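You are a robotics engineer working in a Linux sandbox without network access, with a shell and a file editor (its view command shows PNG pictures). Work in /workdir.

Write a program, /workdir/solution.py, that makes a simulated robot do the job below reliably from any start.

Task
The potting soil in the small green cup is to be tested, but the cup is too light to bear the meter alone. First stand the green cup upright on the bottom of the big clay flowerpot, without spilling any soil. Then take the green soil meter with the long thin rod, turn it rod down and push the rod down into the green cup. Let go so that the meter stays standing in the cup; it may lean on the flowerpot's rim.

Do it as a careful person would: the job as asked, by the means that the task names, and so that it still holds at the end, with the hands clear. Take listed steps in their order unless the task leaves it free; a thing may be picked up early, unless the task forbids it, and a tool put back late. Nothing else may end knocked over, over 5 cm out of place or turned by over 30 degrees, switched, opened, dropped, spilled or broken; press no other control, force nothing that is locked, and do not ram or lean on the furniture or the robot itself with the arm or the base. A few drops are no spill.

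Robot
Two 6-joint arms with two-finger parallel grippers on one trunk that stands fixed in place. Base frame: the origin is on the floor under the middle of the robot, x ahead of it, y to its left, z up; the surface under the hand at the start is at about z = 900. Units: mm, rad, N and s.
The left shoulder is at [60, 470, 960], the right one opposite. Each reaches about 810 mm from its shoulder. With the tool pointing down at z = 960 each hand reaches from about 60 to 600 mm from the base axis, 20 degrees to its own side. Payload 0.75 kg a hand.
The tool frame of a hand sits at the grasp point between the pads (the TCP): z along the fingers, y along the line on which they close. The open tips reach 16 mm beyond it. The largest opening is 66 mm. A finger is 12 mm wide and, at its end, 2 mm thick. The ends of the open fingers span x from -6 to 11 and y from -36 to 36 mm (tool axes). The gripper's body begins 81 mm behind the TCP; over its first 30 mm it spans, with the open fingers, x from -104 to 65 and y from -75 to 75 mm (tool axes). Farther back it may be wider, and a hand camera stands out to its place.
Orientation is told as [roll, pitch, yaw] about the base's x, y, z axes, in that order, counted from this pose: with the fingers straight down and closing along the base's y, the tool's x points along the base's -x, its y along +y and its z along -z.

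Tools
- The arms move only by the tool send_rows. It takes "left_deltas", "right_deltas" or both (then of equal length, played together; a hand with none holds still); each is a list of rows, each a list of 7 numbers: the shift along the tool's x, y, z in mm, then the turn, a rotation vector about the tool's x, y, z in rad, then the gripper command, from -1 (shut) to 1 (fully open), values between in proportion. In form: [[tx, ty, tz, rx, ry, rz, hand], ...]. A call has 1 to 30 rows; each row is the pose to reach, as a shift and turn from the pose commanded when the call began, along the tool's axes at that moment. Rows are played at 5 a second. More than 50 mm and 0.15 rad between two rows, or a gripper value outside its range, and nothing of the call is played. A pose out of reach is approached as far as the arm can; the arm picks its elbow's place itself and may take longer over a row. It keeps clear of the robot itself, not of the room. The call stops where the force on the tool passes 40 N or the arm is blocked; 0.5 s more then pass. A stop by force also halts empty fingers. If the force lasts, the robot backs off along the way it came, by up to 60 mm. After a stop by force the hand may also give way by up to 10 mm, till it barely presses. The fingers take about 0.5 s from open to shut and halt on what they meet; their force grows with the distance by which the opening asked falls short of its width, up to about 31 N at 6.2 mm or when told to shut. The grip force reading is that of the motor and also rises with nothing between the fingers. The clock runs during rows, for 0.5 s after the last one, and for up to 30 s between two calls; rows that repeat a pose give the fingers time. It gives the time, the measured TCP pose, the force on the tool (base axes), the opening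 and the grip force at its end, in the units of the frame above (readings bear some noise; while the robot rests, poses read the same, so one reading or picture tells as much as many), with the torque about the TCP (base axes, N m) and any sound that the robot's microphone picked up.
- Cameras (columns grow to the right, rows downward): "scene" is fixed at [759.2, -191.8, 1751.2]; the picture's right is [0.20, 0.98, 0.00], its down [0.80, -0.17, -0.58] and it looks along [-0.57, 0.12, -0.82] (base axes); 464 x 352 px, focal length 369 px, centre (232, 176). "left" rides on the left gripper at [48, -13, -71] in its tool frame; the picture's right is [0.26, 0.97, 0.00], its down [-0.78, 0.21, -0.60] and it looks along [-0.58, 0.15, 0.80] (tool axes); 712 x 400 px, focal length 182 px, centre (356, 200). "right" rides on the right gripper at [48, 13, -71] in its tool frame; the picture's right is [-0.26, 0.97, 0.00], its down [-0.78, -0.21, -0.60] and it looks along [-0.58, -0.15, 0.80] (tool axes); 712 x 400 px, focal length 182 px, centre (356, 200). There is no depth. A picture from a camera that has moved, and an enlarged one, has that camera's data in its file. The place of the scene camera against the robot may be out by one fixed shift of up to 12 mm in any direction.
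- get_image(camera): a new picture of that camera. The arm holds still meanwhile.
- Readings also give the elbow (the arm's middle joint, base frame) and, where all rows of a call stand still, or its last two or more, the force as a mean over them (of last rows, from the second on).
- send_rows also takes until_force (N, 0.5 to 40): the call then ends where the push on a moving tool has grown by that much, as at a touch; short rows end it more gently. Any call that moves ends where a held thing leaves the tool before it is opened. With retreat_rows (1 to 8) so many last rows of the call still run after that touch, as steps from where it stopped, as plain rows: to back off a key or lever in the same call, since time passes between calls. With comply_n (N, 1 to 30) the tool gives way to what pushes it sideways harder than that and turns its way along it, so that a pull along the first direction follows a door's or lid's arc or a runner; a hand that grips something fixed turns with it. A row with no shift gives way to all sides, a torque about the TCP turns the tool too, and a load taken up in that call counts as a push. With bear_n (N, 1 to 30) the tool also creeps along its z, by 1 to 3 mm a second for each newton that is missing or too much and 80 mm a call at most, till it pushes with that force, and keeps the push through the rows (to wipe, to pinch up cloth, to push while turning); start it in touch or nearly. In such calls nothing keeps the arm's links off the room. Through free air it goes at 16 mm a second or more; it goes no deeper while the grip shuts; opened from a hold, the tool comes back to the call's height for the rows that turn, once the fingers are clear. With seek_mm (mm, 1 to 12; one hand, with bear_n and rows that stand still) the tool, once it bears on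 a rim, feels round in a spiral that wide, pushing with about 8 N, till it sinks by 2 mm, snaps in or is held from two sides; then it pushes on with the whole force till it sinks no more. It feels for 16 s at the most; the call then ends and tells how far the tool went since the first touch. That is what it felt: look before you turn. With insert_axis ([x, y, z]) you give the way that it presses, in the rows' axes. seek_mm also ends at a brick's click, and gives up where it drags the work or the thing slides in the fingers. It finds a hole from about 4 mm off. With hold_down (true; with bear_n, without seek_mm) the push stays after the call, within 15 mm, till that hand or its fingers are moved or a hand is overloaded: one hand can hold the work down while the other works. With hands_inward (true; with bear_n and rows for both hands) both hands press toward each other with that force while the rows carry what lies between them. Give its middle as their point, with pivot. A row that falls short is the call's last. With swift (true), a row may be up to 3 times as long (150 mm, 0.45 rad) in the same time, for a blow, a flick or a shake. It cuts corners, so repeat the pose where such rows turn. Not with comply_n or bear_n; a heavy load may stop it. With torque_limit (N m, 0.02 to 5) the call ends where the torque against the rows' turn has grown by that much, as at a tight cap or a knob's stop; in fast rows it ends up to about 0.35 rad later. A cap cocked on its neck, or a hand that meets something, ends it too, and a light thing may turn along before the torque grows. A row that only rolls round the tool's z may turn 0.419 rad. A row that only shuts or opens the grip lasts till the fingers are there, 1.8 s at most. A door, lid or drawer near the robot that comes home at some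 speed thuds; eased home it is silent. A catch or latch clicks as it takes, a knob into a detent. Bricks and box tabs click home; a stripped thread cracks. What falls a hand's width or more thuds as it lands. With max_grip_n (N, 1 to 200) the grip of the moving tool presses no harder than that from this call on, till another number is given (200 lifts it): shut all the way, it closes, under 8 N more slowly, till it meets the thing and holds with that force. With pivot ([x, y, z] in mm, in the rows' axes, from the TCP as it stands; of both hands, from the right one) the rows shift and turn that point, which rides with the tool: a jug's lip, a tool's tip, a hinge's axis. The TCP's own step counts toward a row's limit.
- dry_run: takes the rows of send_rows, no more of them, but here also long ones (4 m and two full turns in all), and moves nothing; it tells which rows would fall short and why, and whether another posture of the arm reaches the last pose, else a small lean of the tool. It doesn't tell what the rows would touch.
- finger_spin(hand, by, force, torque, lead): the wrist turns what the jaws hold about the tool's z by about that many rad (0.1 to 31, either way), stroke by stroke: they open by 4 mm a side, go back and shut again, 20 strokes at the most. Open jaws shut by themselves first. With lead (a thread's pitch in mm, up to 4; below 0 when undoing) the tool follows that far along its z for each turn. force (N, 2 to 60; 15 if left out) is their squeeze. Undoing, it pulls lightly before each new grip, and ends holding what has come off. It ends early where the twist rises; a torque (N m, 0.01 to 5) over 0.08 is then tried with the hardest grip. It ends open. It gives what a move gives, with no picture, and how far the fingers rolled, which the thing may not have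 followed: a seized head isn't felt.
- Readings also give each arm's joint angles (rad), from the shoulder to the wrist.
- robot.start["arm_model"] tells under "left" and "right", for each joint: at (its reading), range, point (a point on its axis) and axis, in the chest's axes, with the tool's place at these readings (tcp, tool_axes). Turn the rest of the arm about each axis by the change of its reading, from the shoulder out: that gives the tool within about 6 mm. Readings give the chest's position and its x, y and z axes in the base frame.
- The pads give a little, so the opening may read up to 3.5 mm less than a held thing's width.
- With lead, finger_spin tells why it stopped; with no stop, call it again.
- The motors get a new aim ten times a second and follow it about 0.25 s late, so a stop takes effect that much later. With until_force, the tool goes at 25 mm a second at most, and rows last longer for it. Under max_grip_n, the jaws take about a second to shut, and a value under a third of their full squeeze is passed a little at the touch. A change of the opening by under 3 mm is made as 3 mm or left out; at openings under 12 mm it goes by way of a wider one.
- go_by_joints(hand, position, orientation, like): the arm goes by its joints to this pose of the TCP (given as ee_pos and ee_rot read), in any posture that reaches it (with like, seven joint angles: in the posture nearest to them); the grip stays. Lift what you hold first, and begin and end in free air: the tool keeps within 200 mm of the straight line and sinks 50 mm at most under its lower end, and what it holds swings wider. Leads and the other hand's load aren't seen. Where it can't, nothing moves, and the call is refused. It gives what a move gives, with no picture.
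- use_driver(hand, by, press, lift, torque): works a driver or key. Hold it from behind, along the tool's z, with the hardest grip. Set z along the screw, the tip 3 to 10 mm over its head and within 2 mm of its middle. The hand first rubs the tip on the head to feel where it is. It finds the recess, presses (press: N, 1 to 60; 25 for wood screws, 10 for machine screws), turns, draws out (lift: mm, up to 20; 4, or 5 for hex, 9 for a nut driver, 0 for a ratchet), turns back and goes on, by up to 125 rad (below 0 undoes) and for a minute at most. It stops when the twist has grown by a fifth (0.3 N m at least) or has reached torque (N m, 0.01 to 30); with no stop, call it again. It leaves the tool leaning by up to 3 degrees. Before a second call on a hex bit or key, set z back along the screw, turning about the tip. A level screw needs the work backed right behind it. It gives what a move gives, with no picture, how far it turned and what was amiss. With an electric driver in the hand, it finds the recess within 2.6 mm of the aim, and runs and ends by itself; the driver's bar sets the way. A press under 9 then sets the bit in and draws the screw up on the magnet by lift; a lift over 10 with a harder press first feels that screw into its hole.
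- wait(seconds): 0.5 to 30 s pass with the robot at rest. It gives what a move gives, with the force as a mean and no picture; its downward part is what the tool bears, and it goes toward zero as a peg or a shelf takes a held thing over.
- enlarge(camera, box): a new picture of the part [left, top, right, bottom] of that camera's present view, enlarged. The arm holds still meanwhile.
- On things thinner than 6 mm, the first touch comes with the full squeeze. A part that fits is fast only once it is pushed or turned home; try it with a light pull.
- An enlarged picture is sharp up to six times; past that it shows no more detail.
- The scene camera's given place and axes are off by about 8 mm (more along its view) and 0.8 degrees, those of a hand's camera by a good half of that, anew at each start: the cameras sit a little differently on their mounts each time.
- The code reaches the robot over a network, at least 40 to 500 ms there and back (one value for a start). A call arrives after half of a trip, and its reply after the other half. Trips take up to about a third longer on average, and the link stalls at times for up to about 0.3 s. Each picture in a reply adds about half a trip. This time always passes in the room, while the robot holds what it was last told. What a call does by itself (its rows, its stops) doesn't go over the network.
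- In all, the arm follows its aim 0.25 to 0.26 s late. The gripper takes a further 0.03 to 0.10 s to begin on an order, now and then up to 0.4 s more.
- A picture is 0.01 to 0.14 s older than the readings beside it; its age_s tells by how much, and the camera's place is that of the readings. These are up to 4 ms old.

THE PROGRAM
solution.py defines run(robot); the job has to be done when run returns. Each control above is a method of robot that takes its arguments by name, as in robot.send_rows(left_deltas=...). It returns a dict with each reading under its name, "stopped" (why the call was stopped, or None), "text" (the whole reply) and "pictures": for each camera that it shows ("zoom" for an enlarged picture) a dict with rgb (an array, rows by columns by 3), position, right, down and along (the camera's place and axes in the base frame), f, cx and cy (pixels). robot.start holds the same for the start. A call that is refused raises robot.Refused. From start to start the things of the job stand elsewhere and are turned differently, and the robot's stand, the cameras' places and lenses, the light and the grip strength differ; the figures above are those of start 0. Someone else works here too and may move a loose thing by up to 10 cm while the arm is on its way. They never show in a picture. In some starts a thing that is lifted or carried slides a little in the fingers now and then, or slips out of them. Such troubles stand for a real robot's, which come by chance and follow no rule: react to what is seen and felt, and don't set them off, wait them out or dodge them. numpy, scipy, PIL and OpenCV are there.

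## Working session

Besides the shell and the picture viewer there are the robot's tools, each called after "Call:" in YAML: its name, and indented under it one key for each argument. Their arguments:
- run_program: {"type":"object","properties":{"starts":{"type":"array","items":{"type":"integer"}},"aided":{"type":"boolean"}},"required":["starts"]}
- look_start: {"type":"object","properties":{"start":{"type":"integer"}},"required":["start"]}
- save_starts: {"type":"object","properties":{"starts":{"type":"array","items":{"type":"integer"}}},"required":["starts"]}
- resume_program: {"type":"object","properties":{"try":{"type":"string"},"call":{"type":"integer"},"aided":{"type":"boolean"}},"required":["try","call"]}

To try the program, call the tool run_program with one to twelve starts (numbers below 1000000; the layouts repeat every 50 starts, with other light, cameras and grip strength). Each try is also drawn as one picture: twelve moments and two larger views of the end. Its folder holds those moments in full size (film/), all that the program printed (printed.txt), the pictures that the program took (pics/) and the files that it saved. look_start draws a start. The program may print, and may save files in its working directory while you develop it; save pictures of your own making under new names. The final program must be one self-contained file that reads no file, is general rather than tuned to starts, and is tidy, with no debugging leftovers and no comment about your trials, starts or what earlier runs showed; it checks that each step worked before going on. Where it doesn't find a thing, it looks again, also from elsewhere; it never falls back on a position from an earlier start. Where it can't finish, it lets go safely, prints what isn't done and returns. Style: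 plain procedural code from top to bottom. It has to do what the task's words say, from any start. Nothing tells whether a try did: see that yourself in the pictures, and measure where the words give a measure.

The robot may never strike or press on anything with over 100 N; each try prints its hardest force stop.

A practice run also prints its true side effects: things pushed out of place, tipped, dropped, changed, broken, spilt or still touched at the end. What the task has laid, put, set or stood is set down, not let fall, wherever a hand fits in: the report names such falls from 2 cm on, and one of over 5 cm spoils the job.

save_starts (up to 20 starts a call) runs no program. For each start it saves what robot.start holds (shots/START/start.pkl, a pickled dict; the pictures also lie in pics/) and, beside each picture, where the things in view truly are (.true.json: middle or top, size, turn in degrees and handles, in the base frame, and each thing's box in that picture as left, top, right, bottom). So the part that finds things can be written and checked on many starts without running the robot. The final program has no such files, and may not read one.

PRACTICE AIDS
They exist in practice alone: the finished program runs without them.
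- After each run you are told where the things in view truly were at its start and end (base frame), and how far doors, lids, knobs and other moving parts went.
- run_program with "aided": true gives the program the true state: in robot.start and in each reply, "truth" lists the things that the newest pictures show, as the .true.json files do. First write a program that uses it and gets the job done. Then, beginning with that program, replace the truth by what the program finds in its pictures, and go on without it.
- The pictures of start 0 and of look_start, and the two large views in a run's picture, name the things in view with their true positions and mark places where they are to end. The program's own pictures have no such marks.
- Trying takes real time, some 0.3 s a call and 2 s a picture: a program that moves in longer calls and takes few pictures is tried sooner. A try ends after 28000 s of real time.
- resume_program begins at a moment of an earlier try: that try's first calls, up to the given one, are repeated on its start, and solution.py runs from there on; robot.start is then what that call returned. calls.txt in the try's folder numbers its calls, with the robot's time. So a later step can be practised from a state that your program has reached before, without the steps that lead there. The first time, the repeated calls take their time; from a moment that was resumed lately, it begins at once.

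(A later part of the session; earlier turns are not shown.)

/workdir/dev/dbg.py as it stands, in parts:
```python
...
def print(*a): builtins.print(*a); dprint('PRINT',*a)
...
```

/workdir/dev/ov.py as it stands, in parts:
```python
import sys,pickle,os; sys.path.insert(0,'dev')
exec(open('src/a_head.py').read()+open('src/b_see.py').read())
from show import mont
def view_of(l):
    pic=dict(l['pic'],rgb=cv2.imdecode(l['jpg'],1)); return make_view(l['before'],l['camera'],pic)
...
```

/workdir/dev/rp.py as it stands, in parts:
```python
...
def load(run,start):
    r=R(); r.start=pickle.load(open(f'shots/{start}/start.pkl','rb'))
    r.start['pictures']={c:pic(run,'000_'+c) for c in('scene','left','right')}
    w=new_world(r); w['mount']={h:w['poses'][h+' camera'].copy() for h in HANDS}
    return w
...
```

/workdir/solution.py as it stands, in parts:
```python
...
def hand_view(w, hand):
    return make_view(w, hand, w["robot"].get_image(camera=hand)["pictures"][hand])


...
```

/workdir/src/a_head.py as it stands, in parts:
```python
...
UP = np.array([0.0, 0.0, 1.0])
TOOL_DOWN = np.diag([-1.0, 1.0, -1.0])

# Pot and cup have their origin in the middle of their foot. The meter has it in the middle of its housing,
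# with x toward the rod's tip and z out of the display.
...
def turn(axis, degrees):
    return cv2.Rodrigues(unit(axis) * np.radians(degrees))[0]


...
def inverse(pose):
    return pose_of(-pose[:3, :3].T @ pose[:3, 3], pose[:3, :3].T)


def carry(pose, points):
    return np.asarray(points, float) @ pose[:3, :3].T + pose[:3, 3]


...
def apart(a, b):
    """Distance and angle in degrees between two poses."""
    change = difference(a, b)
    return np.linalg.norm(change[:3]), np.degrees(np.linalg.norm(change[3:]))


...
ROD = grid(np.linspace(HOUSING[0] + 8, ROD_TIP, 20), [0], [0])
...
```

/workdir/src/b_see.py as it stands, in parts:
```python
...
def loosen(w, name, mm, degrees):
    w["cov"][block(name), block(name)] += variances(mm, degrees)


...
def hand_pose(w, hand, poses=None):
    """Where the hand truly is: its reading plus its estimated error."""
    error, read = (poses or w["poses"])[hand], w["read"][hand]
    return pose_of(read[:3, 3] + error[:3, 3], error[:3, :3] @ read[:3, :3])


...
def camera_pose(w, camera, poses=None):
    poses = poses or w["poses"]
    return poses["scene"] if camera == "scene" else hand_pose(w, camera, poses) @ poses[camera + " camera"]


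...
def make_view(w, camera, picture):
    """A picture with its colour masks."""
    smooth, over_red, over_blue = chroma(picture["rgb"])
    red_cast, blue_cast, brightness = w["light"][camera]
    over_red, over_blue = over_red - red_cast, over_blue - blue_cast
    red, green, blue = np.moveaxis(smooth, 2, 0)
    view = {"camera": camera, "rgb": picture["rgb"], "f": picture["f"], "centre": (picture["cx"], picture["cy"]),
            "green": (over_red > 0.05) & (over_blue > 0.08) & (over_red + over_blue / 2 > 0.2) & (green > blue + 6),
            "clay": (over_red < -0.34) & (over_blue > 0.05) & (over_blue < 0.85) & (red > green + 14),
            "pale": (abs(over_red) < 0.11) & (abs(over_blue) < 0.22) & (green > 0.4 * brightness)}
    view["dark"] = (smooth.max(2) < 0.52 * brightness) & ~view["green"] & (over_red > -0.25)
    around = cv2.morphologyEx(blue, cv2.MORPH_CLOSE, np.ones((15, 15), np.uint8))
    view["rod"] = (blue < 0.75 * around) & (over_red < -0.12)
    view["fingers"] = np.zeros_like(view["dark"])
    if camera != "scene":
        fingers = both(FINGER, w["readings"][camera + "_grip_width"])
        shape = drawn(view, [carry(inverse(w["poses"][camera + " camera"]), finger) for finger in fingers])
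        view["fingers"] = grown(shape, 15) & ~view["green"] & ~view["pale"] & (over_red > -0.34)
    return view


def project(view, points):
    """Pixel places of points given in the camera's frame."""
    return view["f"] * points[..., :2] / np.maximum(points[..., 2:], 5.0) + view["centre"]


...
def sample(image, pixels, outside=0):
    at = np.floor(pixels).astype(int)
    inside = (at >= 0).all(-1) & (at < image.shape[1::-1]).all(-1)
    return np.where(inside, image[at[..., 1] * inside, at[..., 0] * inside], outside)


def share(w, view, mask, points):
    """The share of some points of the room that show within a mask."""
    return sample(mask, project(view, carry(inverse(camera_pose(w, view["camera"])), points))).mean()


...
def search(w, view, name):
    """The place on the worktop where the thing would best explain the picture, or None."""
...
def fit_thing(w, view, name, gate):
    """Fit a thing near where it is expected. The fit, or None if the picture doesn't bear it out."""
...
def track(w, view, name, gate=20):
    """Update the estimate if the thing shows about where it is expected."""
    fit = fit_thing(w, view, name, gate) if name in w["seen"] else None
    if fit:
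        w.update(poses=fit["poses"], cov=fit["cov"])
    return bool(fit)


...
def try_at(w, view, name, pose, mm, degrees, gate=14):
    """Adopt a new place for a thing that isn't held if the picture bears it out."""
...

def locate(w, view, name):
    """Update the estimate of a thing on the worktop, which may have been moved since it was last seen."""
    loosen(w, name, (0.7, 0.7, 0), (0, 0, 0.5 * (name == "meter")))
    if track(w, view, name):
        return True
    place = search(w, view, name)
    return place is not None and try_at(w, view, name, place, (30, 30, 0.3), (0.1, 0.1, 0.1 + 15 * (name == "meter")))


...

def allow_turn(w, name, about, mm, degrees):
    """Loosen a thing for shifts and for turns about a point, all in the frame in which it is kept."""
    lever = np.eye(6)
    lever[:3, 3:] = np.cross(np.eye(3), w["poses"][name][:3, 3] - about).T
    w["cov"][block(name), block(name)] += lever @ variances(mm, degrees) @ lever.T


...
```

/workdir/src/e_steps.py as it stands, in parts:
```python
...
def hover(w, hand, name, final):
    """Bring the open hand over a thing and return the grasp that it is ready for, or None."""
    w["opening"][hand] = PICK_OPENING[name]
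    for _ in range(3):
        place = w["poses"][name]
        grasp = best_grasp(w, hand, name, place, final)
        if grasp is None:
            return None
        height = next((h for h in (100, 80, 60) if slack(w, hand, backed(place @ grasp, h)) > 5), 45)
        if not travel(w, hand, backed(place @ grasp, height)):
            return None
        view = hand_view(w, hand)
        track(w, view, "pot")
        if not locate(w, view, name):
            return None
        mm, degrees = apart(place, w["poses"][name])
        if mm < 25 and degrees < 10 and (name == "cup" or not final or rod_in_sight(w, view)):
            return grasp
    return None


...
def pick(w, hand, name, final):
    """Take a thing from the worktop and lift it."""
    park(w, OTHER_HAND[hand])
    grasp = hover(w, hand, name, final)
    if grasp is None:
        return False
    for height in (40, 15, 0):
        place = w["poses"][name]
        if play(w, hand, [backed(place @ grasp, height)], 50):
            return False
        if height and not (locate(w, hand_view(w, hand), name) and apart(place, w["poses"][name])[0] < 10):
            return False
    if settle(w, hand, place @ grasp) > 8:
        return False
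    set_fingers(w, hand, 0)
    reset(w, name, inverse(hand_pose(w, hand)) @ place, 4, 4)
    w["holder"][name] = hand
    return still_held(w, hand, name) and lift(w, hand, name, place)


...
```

```bash
cd /workdir && python3 - <<'E'
import pickle
rows=pickle.load(open('dev/rod2.pkl','rb'))
print('flips');[print(r[:4],r[4][:2]) for r in rows if r[4][1]>0]
print('weak hover');[print(r[:4],r[4][:2]) for r in rows if r[2]=='hover' and r[4][0]<13]
print('weak near');[print(r[:4],r[4][:2]) for r in rows if r[2]=='near' and r[4][0]<12]
E
```

```text
flips
['011_start23', 37, 'other', 82] [0, 1]
['023_start2033', 2, 'scene', 0] [0, 19]
['023_start2033', 4, 'scene', 0] [0, 16]
['023_start2033', 25, 'scene', 0] [0, 19]
['023_start2033', 27, 'scene', 0] [0, 15]
['023_start2033', 44, 'other', 310] [0, 8]
['023_start2033', 51, 'other', 291] [0, 9]
['023_start2033', 54, 'scene', 0] [0, 19]
['023_start2033', 56, 'scene', 0] [0, 19]
['023_start2033', 58, 'hover', 112] [0, 5]
['023_start3000', 2, 'scene', 0] [0, 3]
['023_start3000', 22, 'other', 364] [0, 19]
['023_start3000', 24, 'other', 296] [0, 18]
['023_start3000', 31, 'other', 291] [0, 16]
['023_start3000', 33, 'scene', 0] [0, 3]
['023_start3000', 35, 'scene', 0] [0, 19]
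['023_start3000', 37, 'hover', 107] [0, 7]
['023_start4024', 2, 'scene', 0] [0, 15]
['023_start4024', 4, 'scene', 0] [0, 15]
['023_start4024', 20, 'other', 421] [0, 5]
['023_start4024', 22, 'other', 363] [0, 10]
['023_start4024', 29, 'other', 367] [0, 12]
['023_start4024', 31, 'scene', 0] [0, 15]
['023_start4024', 32, 'scene', 0] [0, 15]
['023_start4024', 33, 'scene', 0] [0, 15]
['023_start4024', 35, 'hover', 105] [0, 5]
['023_start4039', 2, 'scene', 0] [0, 19]
['023_start4039', 4, 'scene', 0] [0, 1]
['023_start4039', 32, 'scene', 0] [0, 19]
['023_start4039', 33, 'scene', 0] [0, 11]
['023_start4039', 34, 'scene', 0] [0, 19]
['023_start4039', 36, 'hover', 114] [0, 5]
weak hover
['011_start22', 36, 'hover', 98] [8, 0]
['012_start32', 52, 'hover', 116] [12, 0]
['012_start32', 54, 'hover', 57] [12, 0]
['013_start17', 73, 'hover', 49] [12, 0]
['023_start2033', 58, 'hover', 112] [0, 5]
['023_start3000', 37, 'hover', 107] [0, 7]
['023_start3000', 40, 'hover', 106] [12, 0]
['023_start4024', 35, 'hover', 105] [0, 5]
['023_start4039', 36, 'hover', 114] [0, 5]
weak near
['012_start32', 56, 'near', 31] [11, 0]
['013_start17', 39, 'near', 38] [11, 0]
['013_start17', 41, 'near', 25] [11, 0]
['013_start17', 56, 'near', 41] [11, 0]
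['013_start17', 58, 'near', 21] [9, 0]
['013_start17', 75, 'near', 15] [9, 0]
```

```bash
cd /workdir && cp solution.py dev/solution_v2.py && python3 - <<'E'
import re
p='src/b_see.py'; s=open(p).read()
s=s.replace('''    view["rod"] = (blue < 0.75 * around) & (over_red < -0.12)
''','''    view["reddish"] = over_red < -0.14
    view["rod"] = (blue < 0.75 * around) & view["reddish"]
''')
old=s[s.index('def locate(w, view, name):'):s.index('def allow_turn(')]
new='''def rod_showing(w, view, pose):
    """The share of the rod that shows as a thin line on the bare worktop, for a meter with about this pose."""
    fan = [[(ROD + (0, y, 0)) @ turn(UP, swing) for swing in range(-5, 6)] for y in (0, 7, -7)]
    on, left, right = project(view, carry(inverse(camera_pose(w, view["camera"])) @ pose, fan))
    return (sample(view["reddish"], on) & sample(view["pale"], left) & sample(view["pale"], right)).mean(1).max()


def locate(w, view, name):
    """Update the estimate of a thing on the worktop, which may have been moved since it was last seen."""
    loosen(w, name, (0.7, 0.7, 0), (0, 0, 0.5 * (name == "meter")))
    if not track(w, view, name):
        place = search(w, view, name)
        if place is None or not try_at(w, view, name, place, (30, 30, 0.3), (0.1, 0.1, 0.1 + 15 * (name == "meter"))):
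            return False
    # The meter's housing has the same outline both ways round; only the rod tells its ends apart.
    pose = w["poses"][name]
    if name == "meter" and rod_showing(w, view, pose @ HALF_TURN) > rod_showing(w, view, pose) + 0.12:
        w["poses"][name] = pose @ HALF_TURN
    return True


def rod_confirmed(w, view):
    """Whether the rod shows at its end of the housing, or the other end is bare. If not, turn the estimate round."""
    pose = w["poses"]["meter"]
    if rod_showing(w, view, pose) > 0.22 or share(w, view, view["pale"], carry(pose @ HALF_TURN, ROD[:3])) == 1:
        return True
    w["poses"]["meter"] = pose @ HALF_TURN
    return False


'''
s=s.replace(old,new); open(p,'w').write(s)
p='src/a_head.py'; s=open(p).read()
s=s.replace('''TOOL_DOWN = np.diag([-1.0, 1.0, -1.0])
''','''TOOL_DOWN = np.diag([-1.0, 1.0, -1.0])
HALF_TURN = np.diag([-1.0, -1.0, 1.0, 1.0])
''');open(p,'w').write(s)
p='src/e_steps.py'; s=open(p).read()
s=s.replace('rod_in_sight','rod_confirmed')
s=s.replace('''        if height and not (locate(w, hand_view(w, hand), name) and apart(place, w["poses"][name])[0] < 10):
''','''        if height and not (locate(w, hand_view(w, hand), name) and max(apart(place, w["poses"][name])) < 10):
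''');open(p,'w').write(s)
E
sed -i 's/rod_in_sight/rod_confirmed/' dev/dbg.py; ./build.sh final; awk 'length>120' solution.py; python3 dev/rp.py
cat > dev/t15.py <<'E'
exec(open('dev/rp.py').read().split("if __name__")[0])
import ov
res=[]
for d in sorted(glob.glob('runs/01*_*')+glob.glob('runs/022*_*')):
    try: L=pickle.load(open(d+'/log.pkl','rb'))
    except Exception: continue
    for l in L:
        w=l.get('after')
        if not w or l['camera']=='scene' or 'meter' not in w['seen'] or w['holder'].get('meter'): continue
        p=w['poses']['meter']; h=inverse(p)@hand_pose(w,l['camera']); dist=np.linalg.norm(h[:3,3])
        if abs(p[2,3]-911)>5 or not 45<dist<135 or abs(h[0,0])<.7 or abs(h[1,3])>30: continue
        v=ov.view_of(l)
        if fit_thing(w,v,'meter',6) is None: continue
        f=p@HALF_TURN
        res.append((h[0,0]<0,rod_showing(w,v,p),rod_showing(w,v,f),share(w,v,v['pale'],carry(f,ROD[:3])),share(w,v,v['pale'],carry(p,ROD[:3]))))
a=np.array(res,float); np.set_printoptions(precision=2)
for k in(1,0):
    b=a[a[:,0]==k]; print('facing tip' if k else 'facing away',len(b)); print(np.percentile(b[:,1:],[0,5,25,50,95,100],axis=0).T if len(b) else '')
E
python3 dev/t15.py
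```

```text
1270 solution.py
001_zoom True [485. -72. 911.] -144 rod 1.0 other 0.1
002_zoom True [485. -72. 911.] -144 rod 0.75 other 0.0
004_zoom True [485. -72. 911.] -144 rod 0.45 other 0.0
037_zoom True [485. -72. 911.] -144 rod 1.0 other 0.0
041_right True [483. -73. 911.] -144 rod 0.25 other 0.0
043_right True [495.  -1. 911.] -144 rod 0.45 other 0.5
048_zoom True [495.  -3. 911.] -144 rod 1.0 other 0.05
050_right True [495.  -3. 911.] -144 rod 0.25 other 0.55
052_right True [495.  -3. 911.] -144 rod 0.15 other 0.5
055_right True [495.  -3. 911.] -144 rod 0.15 other 0.3
facing tip 135
[[0.5  0.73 0.9  0.95 1.   1.  ]
 [0.   0.   0.   0.   0.   0.  ]
 [0.   0.33 1.   1.   1.   1.  ]
 [0.   0.   0.   0.   0.   0.  ]]
facing away 3
[[0.2  0.21 0.28 0.35 0.35 0.35]
 [0.   0.   0.   0.   0.   0.  ]
 [0.67 0.7  0.83 1.   1.   1.  ]
 [0.   0.   0.   0.   0.   0.  ]]
```

Call:
run_program:
  starts: [723,773,801,805,809,813,817,821,825,829,833,837]

```text
start 723: the program ran to its end; ended at 120 s after 82 calls; force stops 0; side effects: none; picture: runs/030_start723/film.png
truly, at the start (base frame, mm): soil cup middle [336.0, 355.0, 943.0], turned 159.0 degrees; soil moisture meter middle [426.0, -117.0, 911.0], turned -144.0 degrees; soil cup top [336.0, 355.0, 904.0], turned 159.0 degrees; clay plant pot middle [398.0, 127.0, 970.0], turned -179.0 degrees; orange half middle [620.0, 250.0, 918.0], turned -90.0 degrees; coffee mill crank middle [690.0, -468.0, 1109.0], turned to -0.0 degrees (shut 0.0, open 360.0); orange half middle [620.0, 165.0, 918.0], turned -90.0 degrees; sponge middle [550.0, -700.0, 916.0]; coffee mill drawer middle [665.0, -410.0, 931.0], slid to 0.0 (shut 0.0, open 75.0); hand coffee mill middle [690.0, -410.0, 986.0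], turned -90.0 degrees
truly, at the end (base frame, mm): soil cup middle [398.0, 118.0, 951.0], turned 180.0 degrees; clay pot top [398.0, 127.0, 908.0], turned -179.0 degrees; soil moisture meter middle [397.0, 82.0, 1015.0], turned 97.0 degrees; soil cup top [398.0, 118.0, 912.0], turned 180.0 degrees; coffee mill crank middle [690.0, -468.0, 1109.0], turned to -0.0 degrees (shut 0.0, open 360.0); clay plant pot middle [398.0, 127.0, 970.0], turned -179.0 degrees; sponge middle [550.0, -700.0, 916.0]; vacuum release key middle [655.0, 650.0, 1017.0], slid to -0.0 (shut 0.0, open 3.0); vacuum pump knob middle [670.0, 690.0, 1077.0], slid to -0.0 (shut 0.0, open 30.0); coffee mill drawer middle [665.0, -410.0, 931.0], slid to 0.0 (shut 0.0, open 75.0)
truly, parts that move: coffee mill crank turns from 0 (shut) to 360 (open) degrees: -0 at the start, -0 to -0 on the way, -0 at the end; coffee mill drawer slides from 0 (shut) to 75 (open) mm: 0 at the start, 0 to 0 on the way, 0 at the end; baking unit top drawer slides from 0 (shut) to 405 (open) mm: 0 at the start, 0 to 0 on the way, 0 at the end; vacuum jar lid turns from 0 (shut) to 100 (open) degrees: 0 at the start, 0 to 0 on the way, 0 at the end; vacuum release key slides from 0 (shut) to 3 (open) mm: -0 at the start, -0 to -0 on the way, -0 at the end; vacuum pump knob slides from 0 (shut) to 30 (open) mm: -0 at the start, -0 to -0 on the way, -0 at the end; nut cracker ram slides from 0 (shut) to 47 (open) mm: 0.1 at the start, 0.1 to 0.1 on the way, 0.1 at the end; nut cracker lever turns from 0 (shut) to 90 (open) degrees: 0.1 at the start, 0.1 to 0.1 on the way, 0.1 at the end
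Done: the cup stands in the flowerpot, and the meter stands in the cup

start 773: the program ran to its end; ended at 157 s after 100 calls; force stops 0; side effects: none; picture: runs/030_start773/film.png
truly, at the start (base frame, mm): soil cup middle [336.0, 355.0, 943.0], turned 159.0 degrees; soil moisture meter middle [426.0, -117.0, 911.0], turned -144.0 degrees; soil cup top [336.0, 355.0, 904.0], turned 159.0 degrees; clay plant pot middle [398.0, 127.0, 970.0], turned -179.0 degrees; coffee mill crank middle [690.0, -468.0, 1109.0], turned to -0.0 degrees (shut 0.0, open 360.0); orange half middle [620.0, 250.0, 918.0], turned -90.0 degrees; sponge middle [550.0, -700.0, 916.0]; orange half middle [620.0, 165.0, 918.0], turned -90.0 degrees; coffee mill drawer middle [665.0, -410.0, 931.0], slid to 0.0 (shut 0.0, open 75.0); hand coffee mill middle [690.0, -410.0, 986.0], turned -90.0 degrees
truly, at the end (base frame, mm): soil cup middle [398.0, 118.0, 951.0], turned 180.0 degrees; clay pot top [398.0, 127.0, 908.0], turned -180.0 degrees; soil moisture meter middle [405.0, 81.0, 1016.0], turned 100.0 degrees; soil cup top [398.0, 118.0, 912.0], turned 180.0 degrees; coffee mill crank middle [690.0, -468.0, 1109.0], turned to -0.0 degrees (shut 0.0, open 360.0); clay plant pot middle [398.0, 127.0, 970.0], turned -180.0 degrees; sponge middle [550.0, -700.0, 916.0]; vacuum release key middle [655.0, 650.0, 1017.0], slid to -0.0 (shut 0.0, open 3.0); vacuum pump knob middle [670.0, 690.0, 1077.0], slid to -0.0 (shut 0.0, open 30.0); coffee mill drawer middle [665.0, -410.0, 931.0], slid to 0.0 (shut 0.0, open 75.0); hand coffee mill middle [690.0, -410.0, 986.0], turned -90.0 degrees; vacuum jar lid middle [666.0, 691.0, 1011.0], turned to 0.0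 degrees (shut 0.0, open 100.0); washed lettuce heart middle [668.0, -589.0, 921.0], turned -90.0 degrees
truly, parts that move: coffee mill crank turns from 0 (shut) to 360 (open) degrees: -0 at the start, -0 to -0 on the way, -0 at the end; coffee mill drawer slides from 0 (shut) to 75 (open) mm: 0 at the start, 0 to 0 on the way, 0 at the end; baking unit top drawer slides from 0 (shut) to 405 (open) mm: 0 at the start, 0 to 0 on the way, 0 at the end; citrus press ram slides from 0 (shut) to 90 (open) mm: 0 at the start, 0 to 0 on the way, 0 at the end; vacuum jar lid turns from 0 (shut) to 100 (open) degrees: 0 at the start, 0 to 0 on the way, 0 at the end; vacuum pump knob slides from 0 (shut) to 30 (open) mm: -0 at the start, -0 to -0 on the way, -0 at the end; vacuum release key slides from 0 (shut) to 3 (open) mm: -0 at the start, -0 to -0 on the way, -0 at the end; nut cracker ram slides from 0 (shut) to 47 (open) mm: 0.1 at the start, 0.1 to 0.1 on the way, 0.1 at the end
Done: the cup stands in the flowerpot, and the meter stands in the cup

start 801: the program ran to its end; ended at 95 s after 70 calls; force stops 0; side effects: none; picture: runs/030_start801/film.png
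truly, at the start (base frame, mm): soil cup middle [349.0, 240.0, 943.0], turned -39.0 degrees; clay pot top [337.0, 86.0, 908.0], turned 175.0 degrees; soil moisture meter middle [376.0, -182.0, 911.0], turned 62.0 degrees; soil cup top [349.0, 240.0, 904.0], turned -39.0 degrees; clay plant pot middle [337.0, 86.0, 970.0], turned 175.0 degrees; orange half middle [570.0, 200.0, 918.0], turned -90.0 degrees; orange half middle [570.0, 115.0, 918.0], turned -90.0 degrees; orange half middle [570.0, 30.0, 918.0], turned -90.0 degrees; lemon half middle [660.0, 200.0, 914.0], turned -90.0 degrees; lemon half middle [660.0, 115.0, 914.0], turned -90.0 degrees; nut cracker ram middle [700.0, -180.0, 1035.0], slid to 0.1 (shut 0.0, open 47.0); lever nut cracker middle [650.0, -180.0, 985.0], turned -90.0 degrees; nut cracker lever middle [694.0, -210.0, 1152.0], turned to 0.1 degrees (shut 0.0, open 90.0)
truly, at the end (base frame, mm): soil cup middle [337.0, 78.0, 951.0], turned -46.0 degrees; clay pot top [337.0, 86.0, 908.0], turned 175.0 degrees; soil moisture meter middle [344.0, 40.0, 1016.0], turned 99.0 degrees; soil cup top [337.0, 78.0, 912.0], turned -46.0 degrees; coffee mill crank middle [640.0, -518.0, 1109.0], turned to -0.0 degrees (shut 0.0, open 360.0); vacuum release key middle [605.0, 600.0, 1017.0], slid to -0.0 (shut 0.0, open 3.0); vacuum pump knob middle [620.0, 640.0, 1077.0], slid to -0.0 (shut 0.0, open 30.0); vacuum jar lid middle [616.0, 641.0, 1011.0], turned to 0.0 degrees (shut 0.0, open 100.0); coffee mill drawer middle [615.0, -460.0, 931.0], slid to 0.0 (shut 0.0, open 75.0); hand coffee mill middle [640.0, -460.0, 986.0], turned -90.0 degrees; sponge middle [500.0, -750.0, 916.0]; clay plant pot middle [337.0, 86.0, 970.0], turned 175.0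 degrees; washed lettuce heart middle [618.0, -639.0, 921.0], turned -90.0 degrees; vacuum storage jar middle [626.0, 640.0, 951.0], turned -90.0 degrees; orange half middle [570.0, 200.0, 918.0], turned -90.0 degrees
truly, parts that move: nut cracker ram slides from 0 (shut) to 47 (open) mm: 0.1 at the start, 0.1 to 0.1 on the way, 0.1 at the end; nut cracker lever turns from 0 (shut) to 90 (open) degrees: 0.1 at the start, 0.1 to 0.1 on the way, 0.1 at the end; coffee mill drawer slides from 0 (shut) to 75 (open) mm: 0 at the start, 0 to 0 on the way, 0 at the end; baking unit top drawer slides from 0 (shut) to 405 (open) mm: 0 at the start, 0 to 0 on the way, 0 at the end; vacuum release key slides from 0 (shut) to 3 (open) mm: -0 at the start, -0 to -0 on the way, -0 at the end; citrus press ram slides from 0 (shut) to 90 (open) mm: 0 at the start, 0 to 0 on the way, 0 at the end; coffee mill crank turns from 0 (shut) to 360 (open) degrees: -0 at the start, -0 to -0 on the way, -0 at the end; vacuum pump knob slides from 0 (shut) to 30 (open) mm: -0 at the start, -0 to -0 on the way, -0 at the end
Done: the cup stands in the flowerpot, and the meter stands in the cup

start 805: the program ran to its end; ended at 125 s after 76 calls; force stops 0; side effects: none; picture: runs/030_start805/film.png
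truly, at the start (base frame, mm): soil cup middle [466.0, 198.0, 943.0], turned -10.0 degrees; soil moisture meter middle [399.0, -200.0, 911.0], turned 6.0 degrees; clay plant pot middle [400.0, 60.0, 970.0], turned -90.0 degrees; orange half middle [620.0, 200.0, 918.0], turned -90.0 degrees; orange half middle [620.0, 115.0, 918.0], turned -90.0 degrees; orange half middle [620.0, 30.0, 918.0], turned -90.0 degrees; lemon half middle [710.0, 200.0, 914.0], turned -90.0 degrees; lemon half middle [710.0, 115.0, 914.0], turned -90.0 degrees; baking unit top drawer middle [476.0, 430.0, 708.0], slid to 0.0 (shut 0.0, open 405.0)
truly, at the end (base frame, mm): soil cup middle [404.0, 53.0, 951.0], turned -18.0 degrees; clay pot top [400.0, 60.0, 908.0], turned -90.0 degrees; soil moisture meter middle [409.0, 25.0, 1009.0], turned 98.0 degrees; soil cup top [404.0, 53.0, 912.0], turned -18.0 degrees; coffee mill crank middle [690.0, -518.0, 1109.0], turned to -0.0 degrees (shut 0.0, open 360.0); coffee mill drawer middle [665.0, -460.0, 931.0], slid to 0.0 (shut 0.0, open 75.0); hand coffee mill middle [690.0, -460.0, 986.0], turned -90.0 degrees; sponge middle [550.0, -750.0, 916.0]
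truly, parts that move: baking unit top drawer slides from 0 (shut) to 405 (open) mm: 0 at the start, 0 to 0 on the way, 0 at the end; vacuum release key slides from 0 (shut) to 3 (open) mm: -0 at the start, -0 to -0 on the way, -0 at the end; coffee mill drawer slides from 0 (shut) to 75 (open) mm: 0 at the start, 0 to 0 on the way, 0 at the end; nut cracker ram slides from 0 (shut) to 47 (open) mm: 0.1 at the start, 0.1 to 0.1 on the way, 0.1 at the end; nut cracker lever turns from 0 (shut) to 90 (open) degrees: 0.1 at the start, 0.1 to 0.1 on the way, 0.1 at the end; coffee mill crank turns from 0 (shut) to 360 (open) degrees: -0 at the start, -0 to -0 on the way, -0 at the end; vacuum pump knob slides from 0 (shut) to 30 (open) mm: -0 at the start, -0 to -0 on the way, -0 at the end; vacuum jar lid turns from 0 (shut) to 100 (open) degrees: 0 at the start, 0 to 0 on the way, 0 at the end
Done: the cup stands in the flowerpot, and the meter stands in the cup

start 809: the program ran to its end; ended at 107 s after 78 calls; force stops 0; side effects: none; picture: runs/030_start809/film.png
truly, at the start (base frame, mm): soil cup middle [423.0, 276.0, 943.0], turned 33.0 degrees; clay pot top [382.0, 111.0, 908.0], turned 0.0 degrees; soil moisture meter middle [360.0, -113.0, 911.0], turned 75.0 degrees; clay plant pot middle [382.0, 111.0, 970.0], turned 0.0 degrees; orange half middle [570.0, 80.0, 918.0], turned -90.0 degrees; orange half middle [570.0, 165.0, 918.0], turned -90.0 degrees; orange half middle [570.0, 250.0, 918.0], turned -90.0 degrees; citrus press ram middle [700.0, 430.0, 1191.0], slid to 0.0 (shut 0.0, open 90.0); nut cracker ram middle [700.0, -130.0, 1035.0], slid to 0.1 (shut 0.0, open 47.0); lever nut cracker middle [650.0, -130.0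, 985.0], turned -90.0 degrees; nut cracker lever middle [694.0, -160.0, 1152.0], turned to 0.1 degrees (shut 0.0, open 90.0); lemon half middle [660.0, 165.0, 914.0], turned -90.0 degrees; lemon half middle [660.0, 250.0, 914.0], turned -90.0 degrees
truly, at the end (base frame, mm): soil cup middle [384.0, 103.0, 951.0], turned -18.0 degrees; clay pot top [382.0, 111.0, 908.0], turned 0.0 degrees; soil moisture meter middle [389.0, 63.0, 1016.0], turned 101.0 degrees; soil cup top [384.0, 103.0, 912.0], turned -18.0 degrees; coffee mill crank middle [640.0, -468.0, 1109.0], turned to -0.0 degrees (shut 0.0, open 360.0); vacuum release key middle [605.0, 650.0, 1017.0], slid to -0.0 (shut 0.0, open 3.0); sponge middle [500.0, -700.0, 916.0]; vacuum pump knob middle [620.0, 690.0, 1077.0], slid to -0.0 (shut 0.0, open 30.0); coffee mill drawer middle [615.0, -410.0, 931.0], slid to 0.0 (shut 0.0, open 75.0); hand coffee mill middle [640.0, -410.0, 986.0], turned -90.0 degrees; clay plant pot middle [382.0, 111.0, 970.0], turned 0.0 degrees; vacuum jar lid middle [616.0, 691.0, 1011.0], turned to 0.0 degrees (shut 0.0, open 100.0); washed lettuce heart middle [618.0, -589.0, 921.0], turned -90.0 degrees; orange half middle [570.0, 250.0, 918.0], turned -90.0 degrees; vacuum storage jar middle [626.0, 690.0, 951.0], turned -90.0 degrees
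truly, parts that move: citrus press ram slides from 0 (shut) to 90 (open) mm: 0 at the start, 0 to 0 on the way, 0 at the end; nut cracker ram slides from 0 (shut) to 47 (open) mm: 0.1 at the start, 0.1 to 0.1 on the way, 0.1 at the end; nut cracker lever turns from 0 (shut) to 90 (open) degrees: 0.1 at the start, 0.1 to 0.1 on the way, 0.1 at the end; coffee mill drawer slides from 0 (shut) to 75 (open) mm: 0 at the start, 0 to 0 on the way, 0 at the end; vacuum pump knob slides from 0 (shut) to 30 (open) mm: -0 at the start, -0 to -0 on the way, -0 at the end; vacuum release key slides from 0 (shut) to 3 (open) mm: -0 at the start, -0 to -0 on the way, -0 at the end; citrus press lever turns from 0 (shut) to 95 (open) degrees: 0 at the start, 0 to 0 on the way, 0 at the end; coffee mill crank turns from 0 (shut) to 360 (open) degrees: -0 at the start, -0 to -0 on the way, -0 at the end
Done: the cup stands in the flowerpot, and the meter stands in the cup

start 813: the program ran to its end; ended at 135 s after 78 calls; force stops 0; side effects: none; picture: runs/030_start813/film.png
truly, at the start (base frame, mm): soil cup middle [404.0, 327.0, 943.0], turned 59.0 degrees; soil moisture meter middle [342.0, -64.0, 911.0], turned -47.0 degrees; soil cup top [404.0, 327.0, 904.0], turned 59.0 degrees; clay plant pot middle [325.0, 145.0, 970.0], turned -171.0 degrees; coffee mill crank middle [640.0, -518.0, 1109.0], turned to -0.0 degrees (shut 0.0, open 360.0); vacuum release key middle [605.0, 600.0, 1017.0], slid to -0.0 (shut 0.0, open 3.0); vacuum pump knob middle [620.0, 640.0, 1077.0], slid to -0.0 (shut 0.0, open 30.0); citrus press ram middle [700.0, 380.0, 1191.0], slid to 0.0 (shut 0.0, open 90.0); vacuum jar lid middle [616.0, 641.0, 1011.0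], turned to 0.0 degrees (shut 0.0, open 100.0); coffee mill drawer middle [615.0, -460.0, 931.0], slid to 0.0 (shut 0.0, open 75.0); hand coffee mill middle [640.0, -460.0, 986.0], turned -90.0 degrees; orange half middle [570.0, 200.0, 918.0], turned -90.0 degrees; washed lettuce heart middle [618.0, -639.0, 921.0], turned -90.0 degrees; vacuum storage jar middle [626.0, 640.0, 951.0], turned -90.0 degrees; lever citrus press middle [690.0, 380.0, 1077.0], turned -90.0 degrees
truly, at the end (base frame, mm): soil cup middle [325.0, 136.0, 951.0], turned 8.0 degrees; clay pot top [325.0, 145.0, 908.0], turned -171.0 degrees; soil moisture meter middle [330.0, 98.0, 1016.0], turned 101.0 degrees; soil cup top [325.0, 136.0, 912.0], turned 8.0 degrees; coffee mill crank middle [640.0, -518.0, 1109.0], turned to -0.0 degrees (shut 0.0, open 360.0); clay plant pot middle [325.0, 145.0, 970.0], turned -171.0 degrees; coffee mill drawer middle [615.0, -460.0, 931.0], slid to 0.0 (shut 0.0, open 75.0); hand coffee mill middle [640.0, -460.0, 986.0], turned -90.0 degrees; citrus press ram middle [700.0, 380.0, 1191.0], slid to 0.0 (shut 0.0, open 90.0); washed lettuce heart middle [618.0, -639.0, 921.0], turned -90.0 degrees; orange half middle [570.0, 200.0, 918.0], turned -90.0 degrees
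truly, parts that move: coffee mill crank turns from 0 (shut) to 360 (open) degrees: -0 at the start, -0 to -0 on the way, -0 at the end; vacuum release key slides from 0 (shut) to 3 (open) mm: -0 at the start, -0 to -0 on the way, -0 at the end; vacuum pump knob slides from 0 (shut) to 30 (open) mm: -0 at the start, -0 to -0 on the way, -0 at the end; citrus press ram slides from 0 (shut) to 90 (open) mm: 0 at the start, 0 to 0 on the way, 0 at the end; vacuum jar lid turns from 0 (shut) to 100 (open) degrees: 0 at the start, 0 to 0 on the way, 0 at the end; coffee mill drawer slides from 0 (shut) to 75 (open) mm: 0 at the start, 0 to 0 on the way, 0 at the end; citrus press lever turns from 0 (shut) to 95 (open) degrees: 0 at the start, 0 to 0 on the way, 0 at the end; nut cracker ram slides from 0 (shut) to 47 (open) mm: 0.1 at the start, 0.1 to 0.1 on the way, 0.1 at the end
Done: the cup stands in the flowerpot, and the meter stands in the cup

start 817: the program ran to its end; ended at 177 s after 130 calls; force stops 0; side effects: none; picture: runs/030_start817/film.png
truly, at the start (base frame, mm): soil cup middle [290.0, 161.0, 943.0], turned 174.0 degrees; clay pot top [350.0, 10.0, 908.0], turned -90.0 degrees; soil moisture meter middle [316.0, -225.0, 911.0], turned -172.0 degrees; soil cup top [290.0, 161.0, 904.0], turned 174.0 degrees; clay plant pot middle [350.0, 10.0, 970.0], turned -90.0 degrees; orange half middle [570.0, 150.0, 918.0], turned -90.0 degrees; orange half middle [570.0, 65.0, 918.0], turned -90.0 degrees; orange half middle [570.0, -20.0, 918.0], turned -90.0 degrees; lemon half middle [660.0, 150.0, 914.0], turned -90.0 degrees; lemon half middle [660.0, 65.0, 914.0], turned -90.0 degrees
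truly, at the end (base frame, mm): soil cup middle [355.0, 2.0, 951.0], turned -157.0 degrees; clay pot top [350.0, 10.0, 908.0], turned -90.0 degrees; soil moisture meter middle [358.0, -40.0, 1016.0], turned 102.0 degrees; soil cup top [355.0, 2.0, 912.0], turned -157.0 degrees; coffee mill crank middle [640.0, -568.0, 1109.0], turned to -0.0 degrees (shut 0.0, open 360.0); coffee mill drawer middle [615.0, -510.0, 931.0], slid to 0.0 (shut 0.0, open 75.0); hand coffee mill middle [640.0, -510.0, 986.0], turned -90.0 degrees; washed lettuce heart middle [618.0, -689.0, 921.0], turned -90.0 degrees
truly, parts that move: coffee mill drawer slides from 0 (shut) to 75 (open) mm: 0 at the start, 0 to 0 on the way, 0 at the end; citrus press ram slides from 0 (shut) to 90 (open) mm: 0 at the start, 0 to 0 on the way, 0 at the end; nut cracker ram slides from 0 (shut) to 47 (open) mm: 0.1 at the start, 0.1 to 0.1 on the way, 0.1 at the end; nut cracker lever turns from 0 (shut) to 90 (open) degrees: 0.1 at the start, 0.1 to 0.1 on the way, 0.1 at the end; vacuum pump knob slides from 0 (shut) to 30 (open) mm: -0 at the start, -0 to -0 on the way, -0 at the end; vacuum jar lid turns from 0 (shut) to 100 (open) degrees: 0 at the start, 0 to 0 on the way, 0 at the end; vacuum release key slides from 0 (shut) to 3 (open) mm: -0 at the start, -0 to -0 on the way, -0 at the end; coffee mill crank turns from 0 (shut) to 360 (open) degrees: -0 at the start, -0 to -0 on the way, -0 at the end
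Done: the cup stands in the flowerpot, and the meter stands in the cup

start 821: the program ran to its end; ended at 172 s after 124 calls; force stops 0; side effects: none; picture: runs/030_start821/film.png
truly, at the start (base frame, mm): soil cup middle [321.0, 366.0, 943.0], turned 176.0 degrees; clay pot top [333.0, 126.0, 908.0], turned 179.0 degrees; soil moisture meter middle [324.0, -108.0, 911.0], turned -85.0 degrees; soil cup top [321.0, 366.0, 904.0], turned 176.0 degrees; clay plant pot middle [333.0, 126.0, 970.0], turned 179.0 degrees; coffee mill crank middle [640.0, -468.0, 1109.0], turned to -0.0 degrees (shut 0.0, open 360.0); orange half middle [570.0, 250.0, 918.0], turned -90.0 degrees; sponge middle [500.0, -700.0, 916.0]; coffee mill drawer middle [615.0, -410.0, 931.0], slid to 0.0 (shut 0.0, open 75.0); hand coffee mill middle [640.0, -410.0, 986.0], turned -90.0 degrees; washed lettuce heart middle [618.0, -589.0, 921.0], turned -90.0 degrees; orange half middle [570.0, 165.0, 918.0], turned -90.0 degrees; vacuum jar lid middle [616.0, 691.0, 1011.0], turned to 0.0 degrees (shut 0.0, open 100.0)
truly, at the end (base frame, mm): soil cup middle [332.0, 118.0, 951.0], turned 175.0 degrees; clay pot top [333.0, 126.0, 908.0], turned 179.0 degrees; soil moisture meter middle [345.0, 78.0, 1016.0], turned 107.0 degrees; soil cup top [332.0, 118.0, 912.0], turned 175.0 degrees; coffee mill crank middle [640.0, -468.0, 1109.0], turned to -0.0 degrees (shut 0.0, open 360.0); sponge middle [500.0, -700.0, 916.0]; vacuum release key middle [605.0, 650.0, 1017.0], slid to -0.0 (shut 0.0, open 3.0); clay plant pot middle [333.0, 126.0, 970.0], turned 179.0 degrees; coffee mill drawer middle [615.0, -410.0, 931.0], slid to 0.0 (shut 0.0, open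 75.0); vacuum pump knob middle [620.0, 690.0, 1077.0], slid to -0.0 (shut 0.0, open 30.0); hand coffee mill middle [640.0, -410.0, 986.0], turned -90.0 degrees; washed lettuce heart middle [618.0, -589.0, 921.0], turned -90.0 degrees; vacuum jar lid middle [616.0, 691.0, 1011.0], turned to 0.0 degrees (shut 0.0, open 100.0); orange half middle [570.0, 250.0, 918.0], turned -90.0 degrees; washed lettuce heart middle [615.0, -694.0, 917.0], turned -87.0 degrees
truly, parts that move: coffee mill crank turns from 0 (shut) to 360 (open) degrees: -0 at the start, -0 to -0 on the way, -0 at the end; coffee mill drawer slides from 0 (shut) to 75 (open) mm: 0 at the start, 0 to 0 on the way, 0 at the end; vacuum jar lid turns from 0 (shut) to 100 (open) degrees: 0 at the start, 0 to 0 on the way, 0 at the end; vacuum pump knob slides from 0 (shut) to 30 (open) mm: -0 at the start, -0 to -0 on the way, -0 at the end; vacuum release key slides from 0 (shut) to 3 (open) mm: -0 at the start, -0 to -0 on the way, -0 at the end; citrus press ram slides from 0 (shut) to 90 (open) mm: 0 at the start, 0 to 0 on the way, 0 at the end; nut cracker ram slides from 0 (shut) to 47 (open) mm: 0.1 at the start, 0.1 to 0.1 on the way, 0.1 at the end; nut cracker lever turns from 0 (shut) to 90 (open) degrees: 0.1 at the start, 0.1 to 0.1 on the way, 0.1 at the end
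Done: the cup stands in the flowerpot, and the meter stands in the cup

start 825: the program ran to its end; ended at 120 s after 74 calls; force stops 0; side effects: none; picture: runs/030_start825/film.png
truly, at the start (base frame, mm): soil cup middle [308.0, 253.0, 943.0], turned 5.0 degrees; soil moisture meter middle [409.0, -229.0, 911.0], turned 168.0 degrees; soil cup top [308.0, 253.0, 904.0], turned 5.0 degrees; clay plant pot middle [373.0, -8.0, 970.0], turned -25.0 degrees; orange half middle [620.0, 150.0, 918.0], turned -90.0 degrees; orange half middle [620.0, 65.0, 918.0], turned -90.0 degrees; orange half middle [620.0, -20.0, 918.0], turned -90.0 degrees; lemon half middle [710.0, 150.0, 914.0], turned -90.0 degrees; lemon half middle [710.0, 65.0, 914.0], turned -90.0 degrees
truly, at the end (base frame, mm): soil cup middle [379.0, -16.0, 951.0], turned 63.0 degrees; clay pot top [374.0, -9.0, 908.0], turned -26.0 degrees; soil moisture meter middle [391.0, -53.0, 1017.0], turned 96.0 degrees; soil cup top [379.0, -16.0, 912.0], turned 63.0 degrees; coffee mill crank middle [690.0, -568.0, 1109.0], turned to -0.0 degrees (shut 0.0, open 360.0); coffee mill drawer middle [665.0, -510.0, 931.0], slid to 0.0 (shut 0.0, open 75.0); vacuum storage jar middle [676.0, 590.0, 951.0], turned -90.0 degrees; hand coffee mill middle [690.0, -510.0, 986.0], turned -90.0 degrees
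truly, parts that move: coffee mill drawer slides from 0 (shut) to 75 (open) mm: 0 at the start, 0 to 0 on the way, 0 at the end; baking unit top drawer slides from 0 (shut) to 405 (open) mm: 0 at the start, 0 to 0 on the way, 0 at the end; vacuum release key slides from 0 (shut) to 3 (open) mm: -0 at the start, -0 to -0 on the way, -0 at the end; vacuum jar lid turns from 0 (shut) to 100 (open) degrees: 0 at the start, 0 to 0 on the way, 0 at the end; citrus press ram slides from 0 (shut) to 90 (open) mm: 0 at the start, 0 to 0 on the way, 0 at the end; nut cracker lever turns from 0 (shut) to 90 (open) degrees: 0.1 at the start, 0.1 to 0.1 on the way, 0.1 at the end; nut cracker ram slides from 0 (shut) to 47 (open) mm: 0.1 at the start, 0.1 to 0.1 on the way, 0.1 at the end; vacuum pump knob slides from 0 (shut) to 30 (open) mm: -0 at the start, -0 to -0 on the way, -0 at the end
Done: the cup stands in the flowerpot, and the meter stands in the cup

start 829: the program ran to its end; ended at 113 s after 82 calls; force stops 0; side effects: none; picture: runs/030_start829/film.png
truly, at the start (base frame, mm): soil cup middle [291.0, 345.0, 943.0], turned -112.0 degrees; clay pot top [415.0, 154.0, 908.0], turned 110.0 degrees; soil moisture meter middle [410.0, -104.0, 911.0], turned 130.0 degrees; soil cup top [291.0, 345.0, 904.0], turned -112.0 degrees; orange half middle [570.0, 250.0, 918.0], turned -90.0 degrees; clay plant pot middle [415.0, 154.0, 970.0], turned 110.0 degrees; citrus press ram middle [700.0, 430.0, 1191.0], slid to 0.0 (shut 0.0, open 90.0); vacuum pump knob middle [620.0, 690.0, 1077.0], slid to -0.0 (shut 0.0, open 30.0); vacuum jar lid middle [616.0, 691.0, 1011.0], turned to 0.0 degrees (shut 0.0, open 100.0); coffee mill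 crank middle [640.0, -468.0, 1109.0], turned to -0.0 degrees (shut 0.0, open 360.0); lever citrus press middle [690.0, 430.0, 1077.0], turned -90.0 degrees; vacuum storage jar middle [626.0, 690.0, 951.0], turned -90.0 degrees; orange half middle [570.0, 165.0, 918.0], turned -90.0 degrees; lemon half middle [660.0, 250.0, 914.0], turned -90.0 degrees; sponge middle [500.0, -700.0, 916.0]; coffee mill drawer middle [615.0, -410.0, 931.0], slid to 0.0 (shut 0.0, open 75.0)
truly, at the end (base frame, mm): soil cup middle [415.0, 146.0, 951.0], turned -16.0 degrees; clay pot top [415.0, 154.0, 908.0], turned 110.0 degrees; soil moisture meter middle [416.0, 106.0, 1016.0], turned 91.0 degrees; soil cup top [415.0, 146.0, 912.0], turned -16.0 degrees; coffee mill crank middle [640.0, -468.0, 1109.0], turned to -0.0 degrees (shut 0.0, open 360.0); sponge middle [500.0, -700.0, 916.0]; clay plant pot middle [415.0, 154.0, 970.0], turned 110.0 degrees; vacuum release key middle [605.0, 650.0, 1017.0], slid to -0.0 (shut 0.0, open 3.0); coffee mill drawer middle [615.0, -410.0, 931.0], slid to 0.0 (shut 0.0, open 75.0); vacuum pump knob middle [620.0, 690.0, 1077.0], slid to -0.0 (shut 0.0, open 30.0); citrus press ram middle [700.0, 430.0, 1191.0], slid to 0.0 (shut 0.0, open 90.0); hand coffee mill middle [640.0, -410.0, 986.0], turned -90.0 degrees; washed lettuce heart middle [618.0, -589.0, 921.0], turned -90.0 degrees; vacuum jar lid middle [616.0, 691.0, 1011.0], turned to 0.0 degrees (shut 0.0, open 100.0); orange half middle [570.0, 250.0, 918.0], turned -90.0 degrees; washed lettuce heart middle [615.0, -694.0, 917.0], turned -87.0 degrees
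truly, parts that move: citrus press ram slides from 0 (shut) to 90 (open) mm: 0 at the start, 0 to 0 on the way, 0 at the end; vacuum pump knob slides from 0 (shut) to 30 (open) mm: -0 at the start, -0 to -0 on the way, -0 at the end; vacuum jar lid turns from 0 (shut) to 100 (open) degrees: 0 at the start, 0 to 0 on the way, 0 at the end; coffee mill crank turns from 0 (shut) to 360 (open) degrees: -0 at the start, -0 to -0 on the way, -0 at the end; coffee mill drawer slides from 0 (shut) to 75 (open) mm: 0 at the start, 0 to 0 on the way, 0 at the end; citrus press lever turns from 0 (shut) to 95 (open) degrees: 0 at the start, 0 to 0 on the way, 0 at the end; vacuum release key slides from 0 (shut) to 3 (open) mm: -0 at the start, -0 to -0 on the way, -0 at the end; nut cracker ram slides from 0 (shut) to 47 (open) mm: 0.1 at the start, 0.1 to 0.1 on the way, 0.1 at the end
Done: the cup stands in the flowerpot, and the meter stands in the cup

start 833: the program ran to its end; ended at 107 s after 72 calls; force stops 0; side effects: none; picture: runs/030_start833/film.png
truly, at the start (base frame, mm): soil cup middle [388.0, 214.0, 943.0], turned -146.0 degrees; soil moisture meter middle [371.0, -190.0, 911.0], turned -155.0 degrees; soil cup top [388.0, 214.0, 904.0], turned -146.0 degrees; clay plant pot middle [350.0, 60.0, 970.0], turned -90.0 degrees; orange half middle [570.0, 200.0, 918.0], turned -90.0 degrees; orange half middle [570.0, 115.0, 918.0], turned -90.0 degrees; orange half middle [570.0, 30.0, 918.0], turned -90.0 degrees; lemon half middle [660.0, 200.0, 914.0], turned -90.0 degrees; lemon half middle [660.0, 115.0, 914.0], turned -90.0 degrees; lever citrus press middle [690.0, 380.0, 1077.0], turned -90.0 degrees; nut cracker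 lever middle [694.0, -210.0, 1152.0], turned to 0.1 degrees (shut 0.0, open 90.0); nut cracker ram middle [700.0, -180.0, 1035.0], slid to 0.1 (shut 0.0, open 47.0)
truly, at the end (base frame, mm): soil cup middle [350.0, 52.0, 951.0], turned 165.0 degrees; clay pot top [350.0, 60.0, 908.0], turned -90.0 degrees; soil moisture meter middle [353.0, 16.0, 1015.0], turned 106.0 degrees; soil cup top [350.0, 52.0, 912.0], turned 165.0 degrees; coffee mill crank middle [640.0, -518.0, 1109.0], turned to -0.0 degrees (shut 0.0, open 360.0); vacuum release key middle [605.0, 600.0, 1017.0], slid to -0.0 (shut 0.0, open 3.0); vacuum pump knob middle [620.0, 640.0, 1077.0], slid to -0.0 (shut 0.0, open 30.0); coffee mill drawer middle [615.0, -460.0, 931.0], slid to 0.0 (shut 0.0, open 75.0); vacuum jar lid middle [616.0, 641.0, 1011.0], turned to 0.0 degrees (shut 0.0, open 100.0); hand coffee mill middle [640.0, -460.0, 986.0], turned -90.0 degrees; sponge middle [500.0, -750.0, 916.0]; washed lettuce heart middle [618.0, -639.0, 921.0], turned -90.0 degrees; vacuum storage jar middle [626.0, 640.0, 951.0], turned -90.0 degrees
truly, parts that move: nut cracker lever turns from 0 (shut) to 90 (open) degrees: 0.1 at the start, 0.1 to 0.1 on the way, 0.1 at the end; nut cracker ram slides from 0 (shut) to 47 (open) mm: 0.1 at the start, 0.1 to 0.1 on the way, 0.1 at the end; coffee mill drawer slides from 0 (shut) to 75 (open) mm: 0 at the start, 0 to 0 on the way, 0 at the end; vacuum release key slides from 0 (shut) to 3 (open) mm: -0 at the start, -0 to -0 on the way, -0 at the end; coffee mill crank turns from 0 (shut) to 360 (open) degrees: -0 at the start, -0 to -0 on the way, -0 at the end; vacuum pump knob slides from 0 (shut) to 30 (open) mm: -0 at the start, -0 to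 -0 on the way, -0 at the end; vacuum jar lid turns from 0 (shut) to 100 (open) degrees: 0 at the start, 0 to 0 on the way, 0 at the end; citrus press ram slides from 0 (shut) to 90 (open) mm: 0 at the start, 0 to 0 on the way, 0 at the end
Done: the cup stands in the flowerpot, and the meter stands in the cup

start 837: the program ran to its end; ended at 128 s after 76 calls; force stops 0; side effects: none; picture: runs/030_start837/film.png
truly, at the start (base frame, mm): soil cup middle [346.0, 260.0, 943.0], turned -17.0 degrees; soil moisture meter middle [356.0, -241.0, 911.0], turned -132.0 degrees; soil cup top [346.0, 260.0, 904.0], turned -17.0 degrees; clay plant pot middle [350.0, 60.0, 970.0], turned -90.0 degrees; orange half middle [570.0, 200.0, 918.0], turned -90.0 degrees; orange half middle [570.0, 30.0, 918.0], turned -90.0 degrees; orange half middle [570.0, 115.0, 918.0], turned -90.0 degrees; lemon half middle [660.0, 200.0, 914.0], turned -90.0 degrees; lever citrus press middle [690.0, 380.0, 1077.0], turned -90.0 degrees; lemon half middle [660.0, 115.0, 914.0], turned -90.0 degrees; vacuum pump knob middle [620.0, 640.0, 1077.0], slid to -0.0 (shut 0.0, open 30.0); vacuum jar lid middle [616.0, 641.0, 1011.0], turned to 0.0 degrees (shut 0.0, open 100.0); nut cracker ram middle [700.0, -180.0, 1035.0], slid to 0.1 (shut 0.0, open 47.0); lever nut cracker middle [650.0, -180.0, 985.0], turned -90.0 degrees; nut cracker lever middle [694.0, -210.0, 1152.0], turned to 0.1 degrees (shut 0.0, open 90.0)
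truly, at the end (base frame, mm): soil cup middle [346.0, 58.0, 951.0], turned -33.0 degrees; clay pot top [352.0, 58.0, 908.0], turned -93.0 degrees; soil moisture meter middle [347.0, 28.0, 1005.0], turned 102.0 degrees; soil cup top [346.0, 58.0, 912.0], turned -33.0 degrees; coffee mill crank middle [640.0, -518.0, 1109.0], turned to -0.0 degrees (shut 0.0, open 360.0); vacuum release key middle [605.0, 600.0, 1017.0], slid to -0.0 (shut 0.0, open 3.0); vacuum pump knob middle [620.0, 640.0, 1077.0], slid to -0.0 (shut 0.0, open 30.0); vacuum jar lid middle [616.0, 641.0, 1011.0], turned to 0.0 degrees (shut 0.0, open 100.0); coffee mill drawer middle [615.0, -460.0, 931.0], slid to 0.0 (shut 0.0, open 75.0); hand coffee mill middle [640.0, -460.0, 986.0], turned -90.0 degrees; sponge middle [500.0, -750.0, 916.0]; vacuum storage jar middle [626.0, 640.0, 951.0], turned -90.0 degrees; washed lettuce heart middle [618.0, -639.0, 921.0], turned -90.0 degrees
truly, parts that move: vacuum pump knob slides from 0 (shut) to 30 (open) mm: -0 at the start, -0 to -0 on the way, -0 at the end; vacuum jar lid turns from 0 (shut) to 100 (open) degrees: 0 at the start, 0 to 0 on the way, 0 at the end; nut cracker ram slides from 0 (shut) to 47 (open) mm: 0.1 at the start, 0.1 to 0.1 on the way, 0.1 at the end; nut cracker lever turns from 0 (shut) to 90 (open) degrees: 0.1 at the start, 0.1 to 0.1 on the way, 0.1 at the end; coffee mill drawer slides from 0 (shut) to 75 (open) mm: 0 at the start, 0 to 0 on the way, 0 at the end; vacuum release key slides from 0 (shut) to 3 (open) mm: -0 at the start, -0 to -0 on the way, -0 at the end; citrus press ram slides from 0 (shut) to 90 (open) mm: 0 at the start, 0 to 0 on the way, 0 at the end; coffee mill crank turns from 0 (shut)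 to 360 (open) degrees: -0 at the start, -0 to -0 on the way, -0 at the end
Done: the cup stands in the flowerpot, and the meter stands in the cup
```

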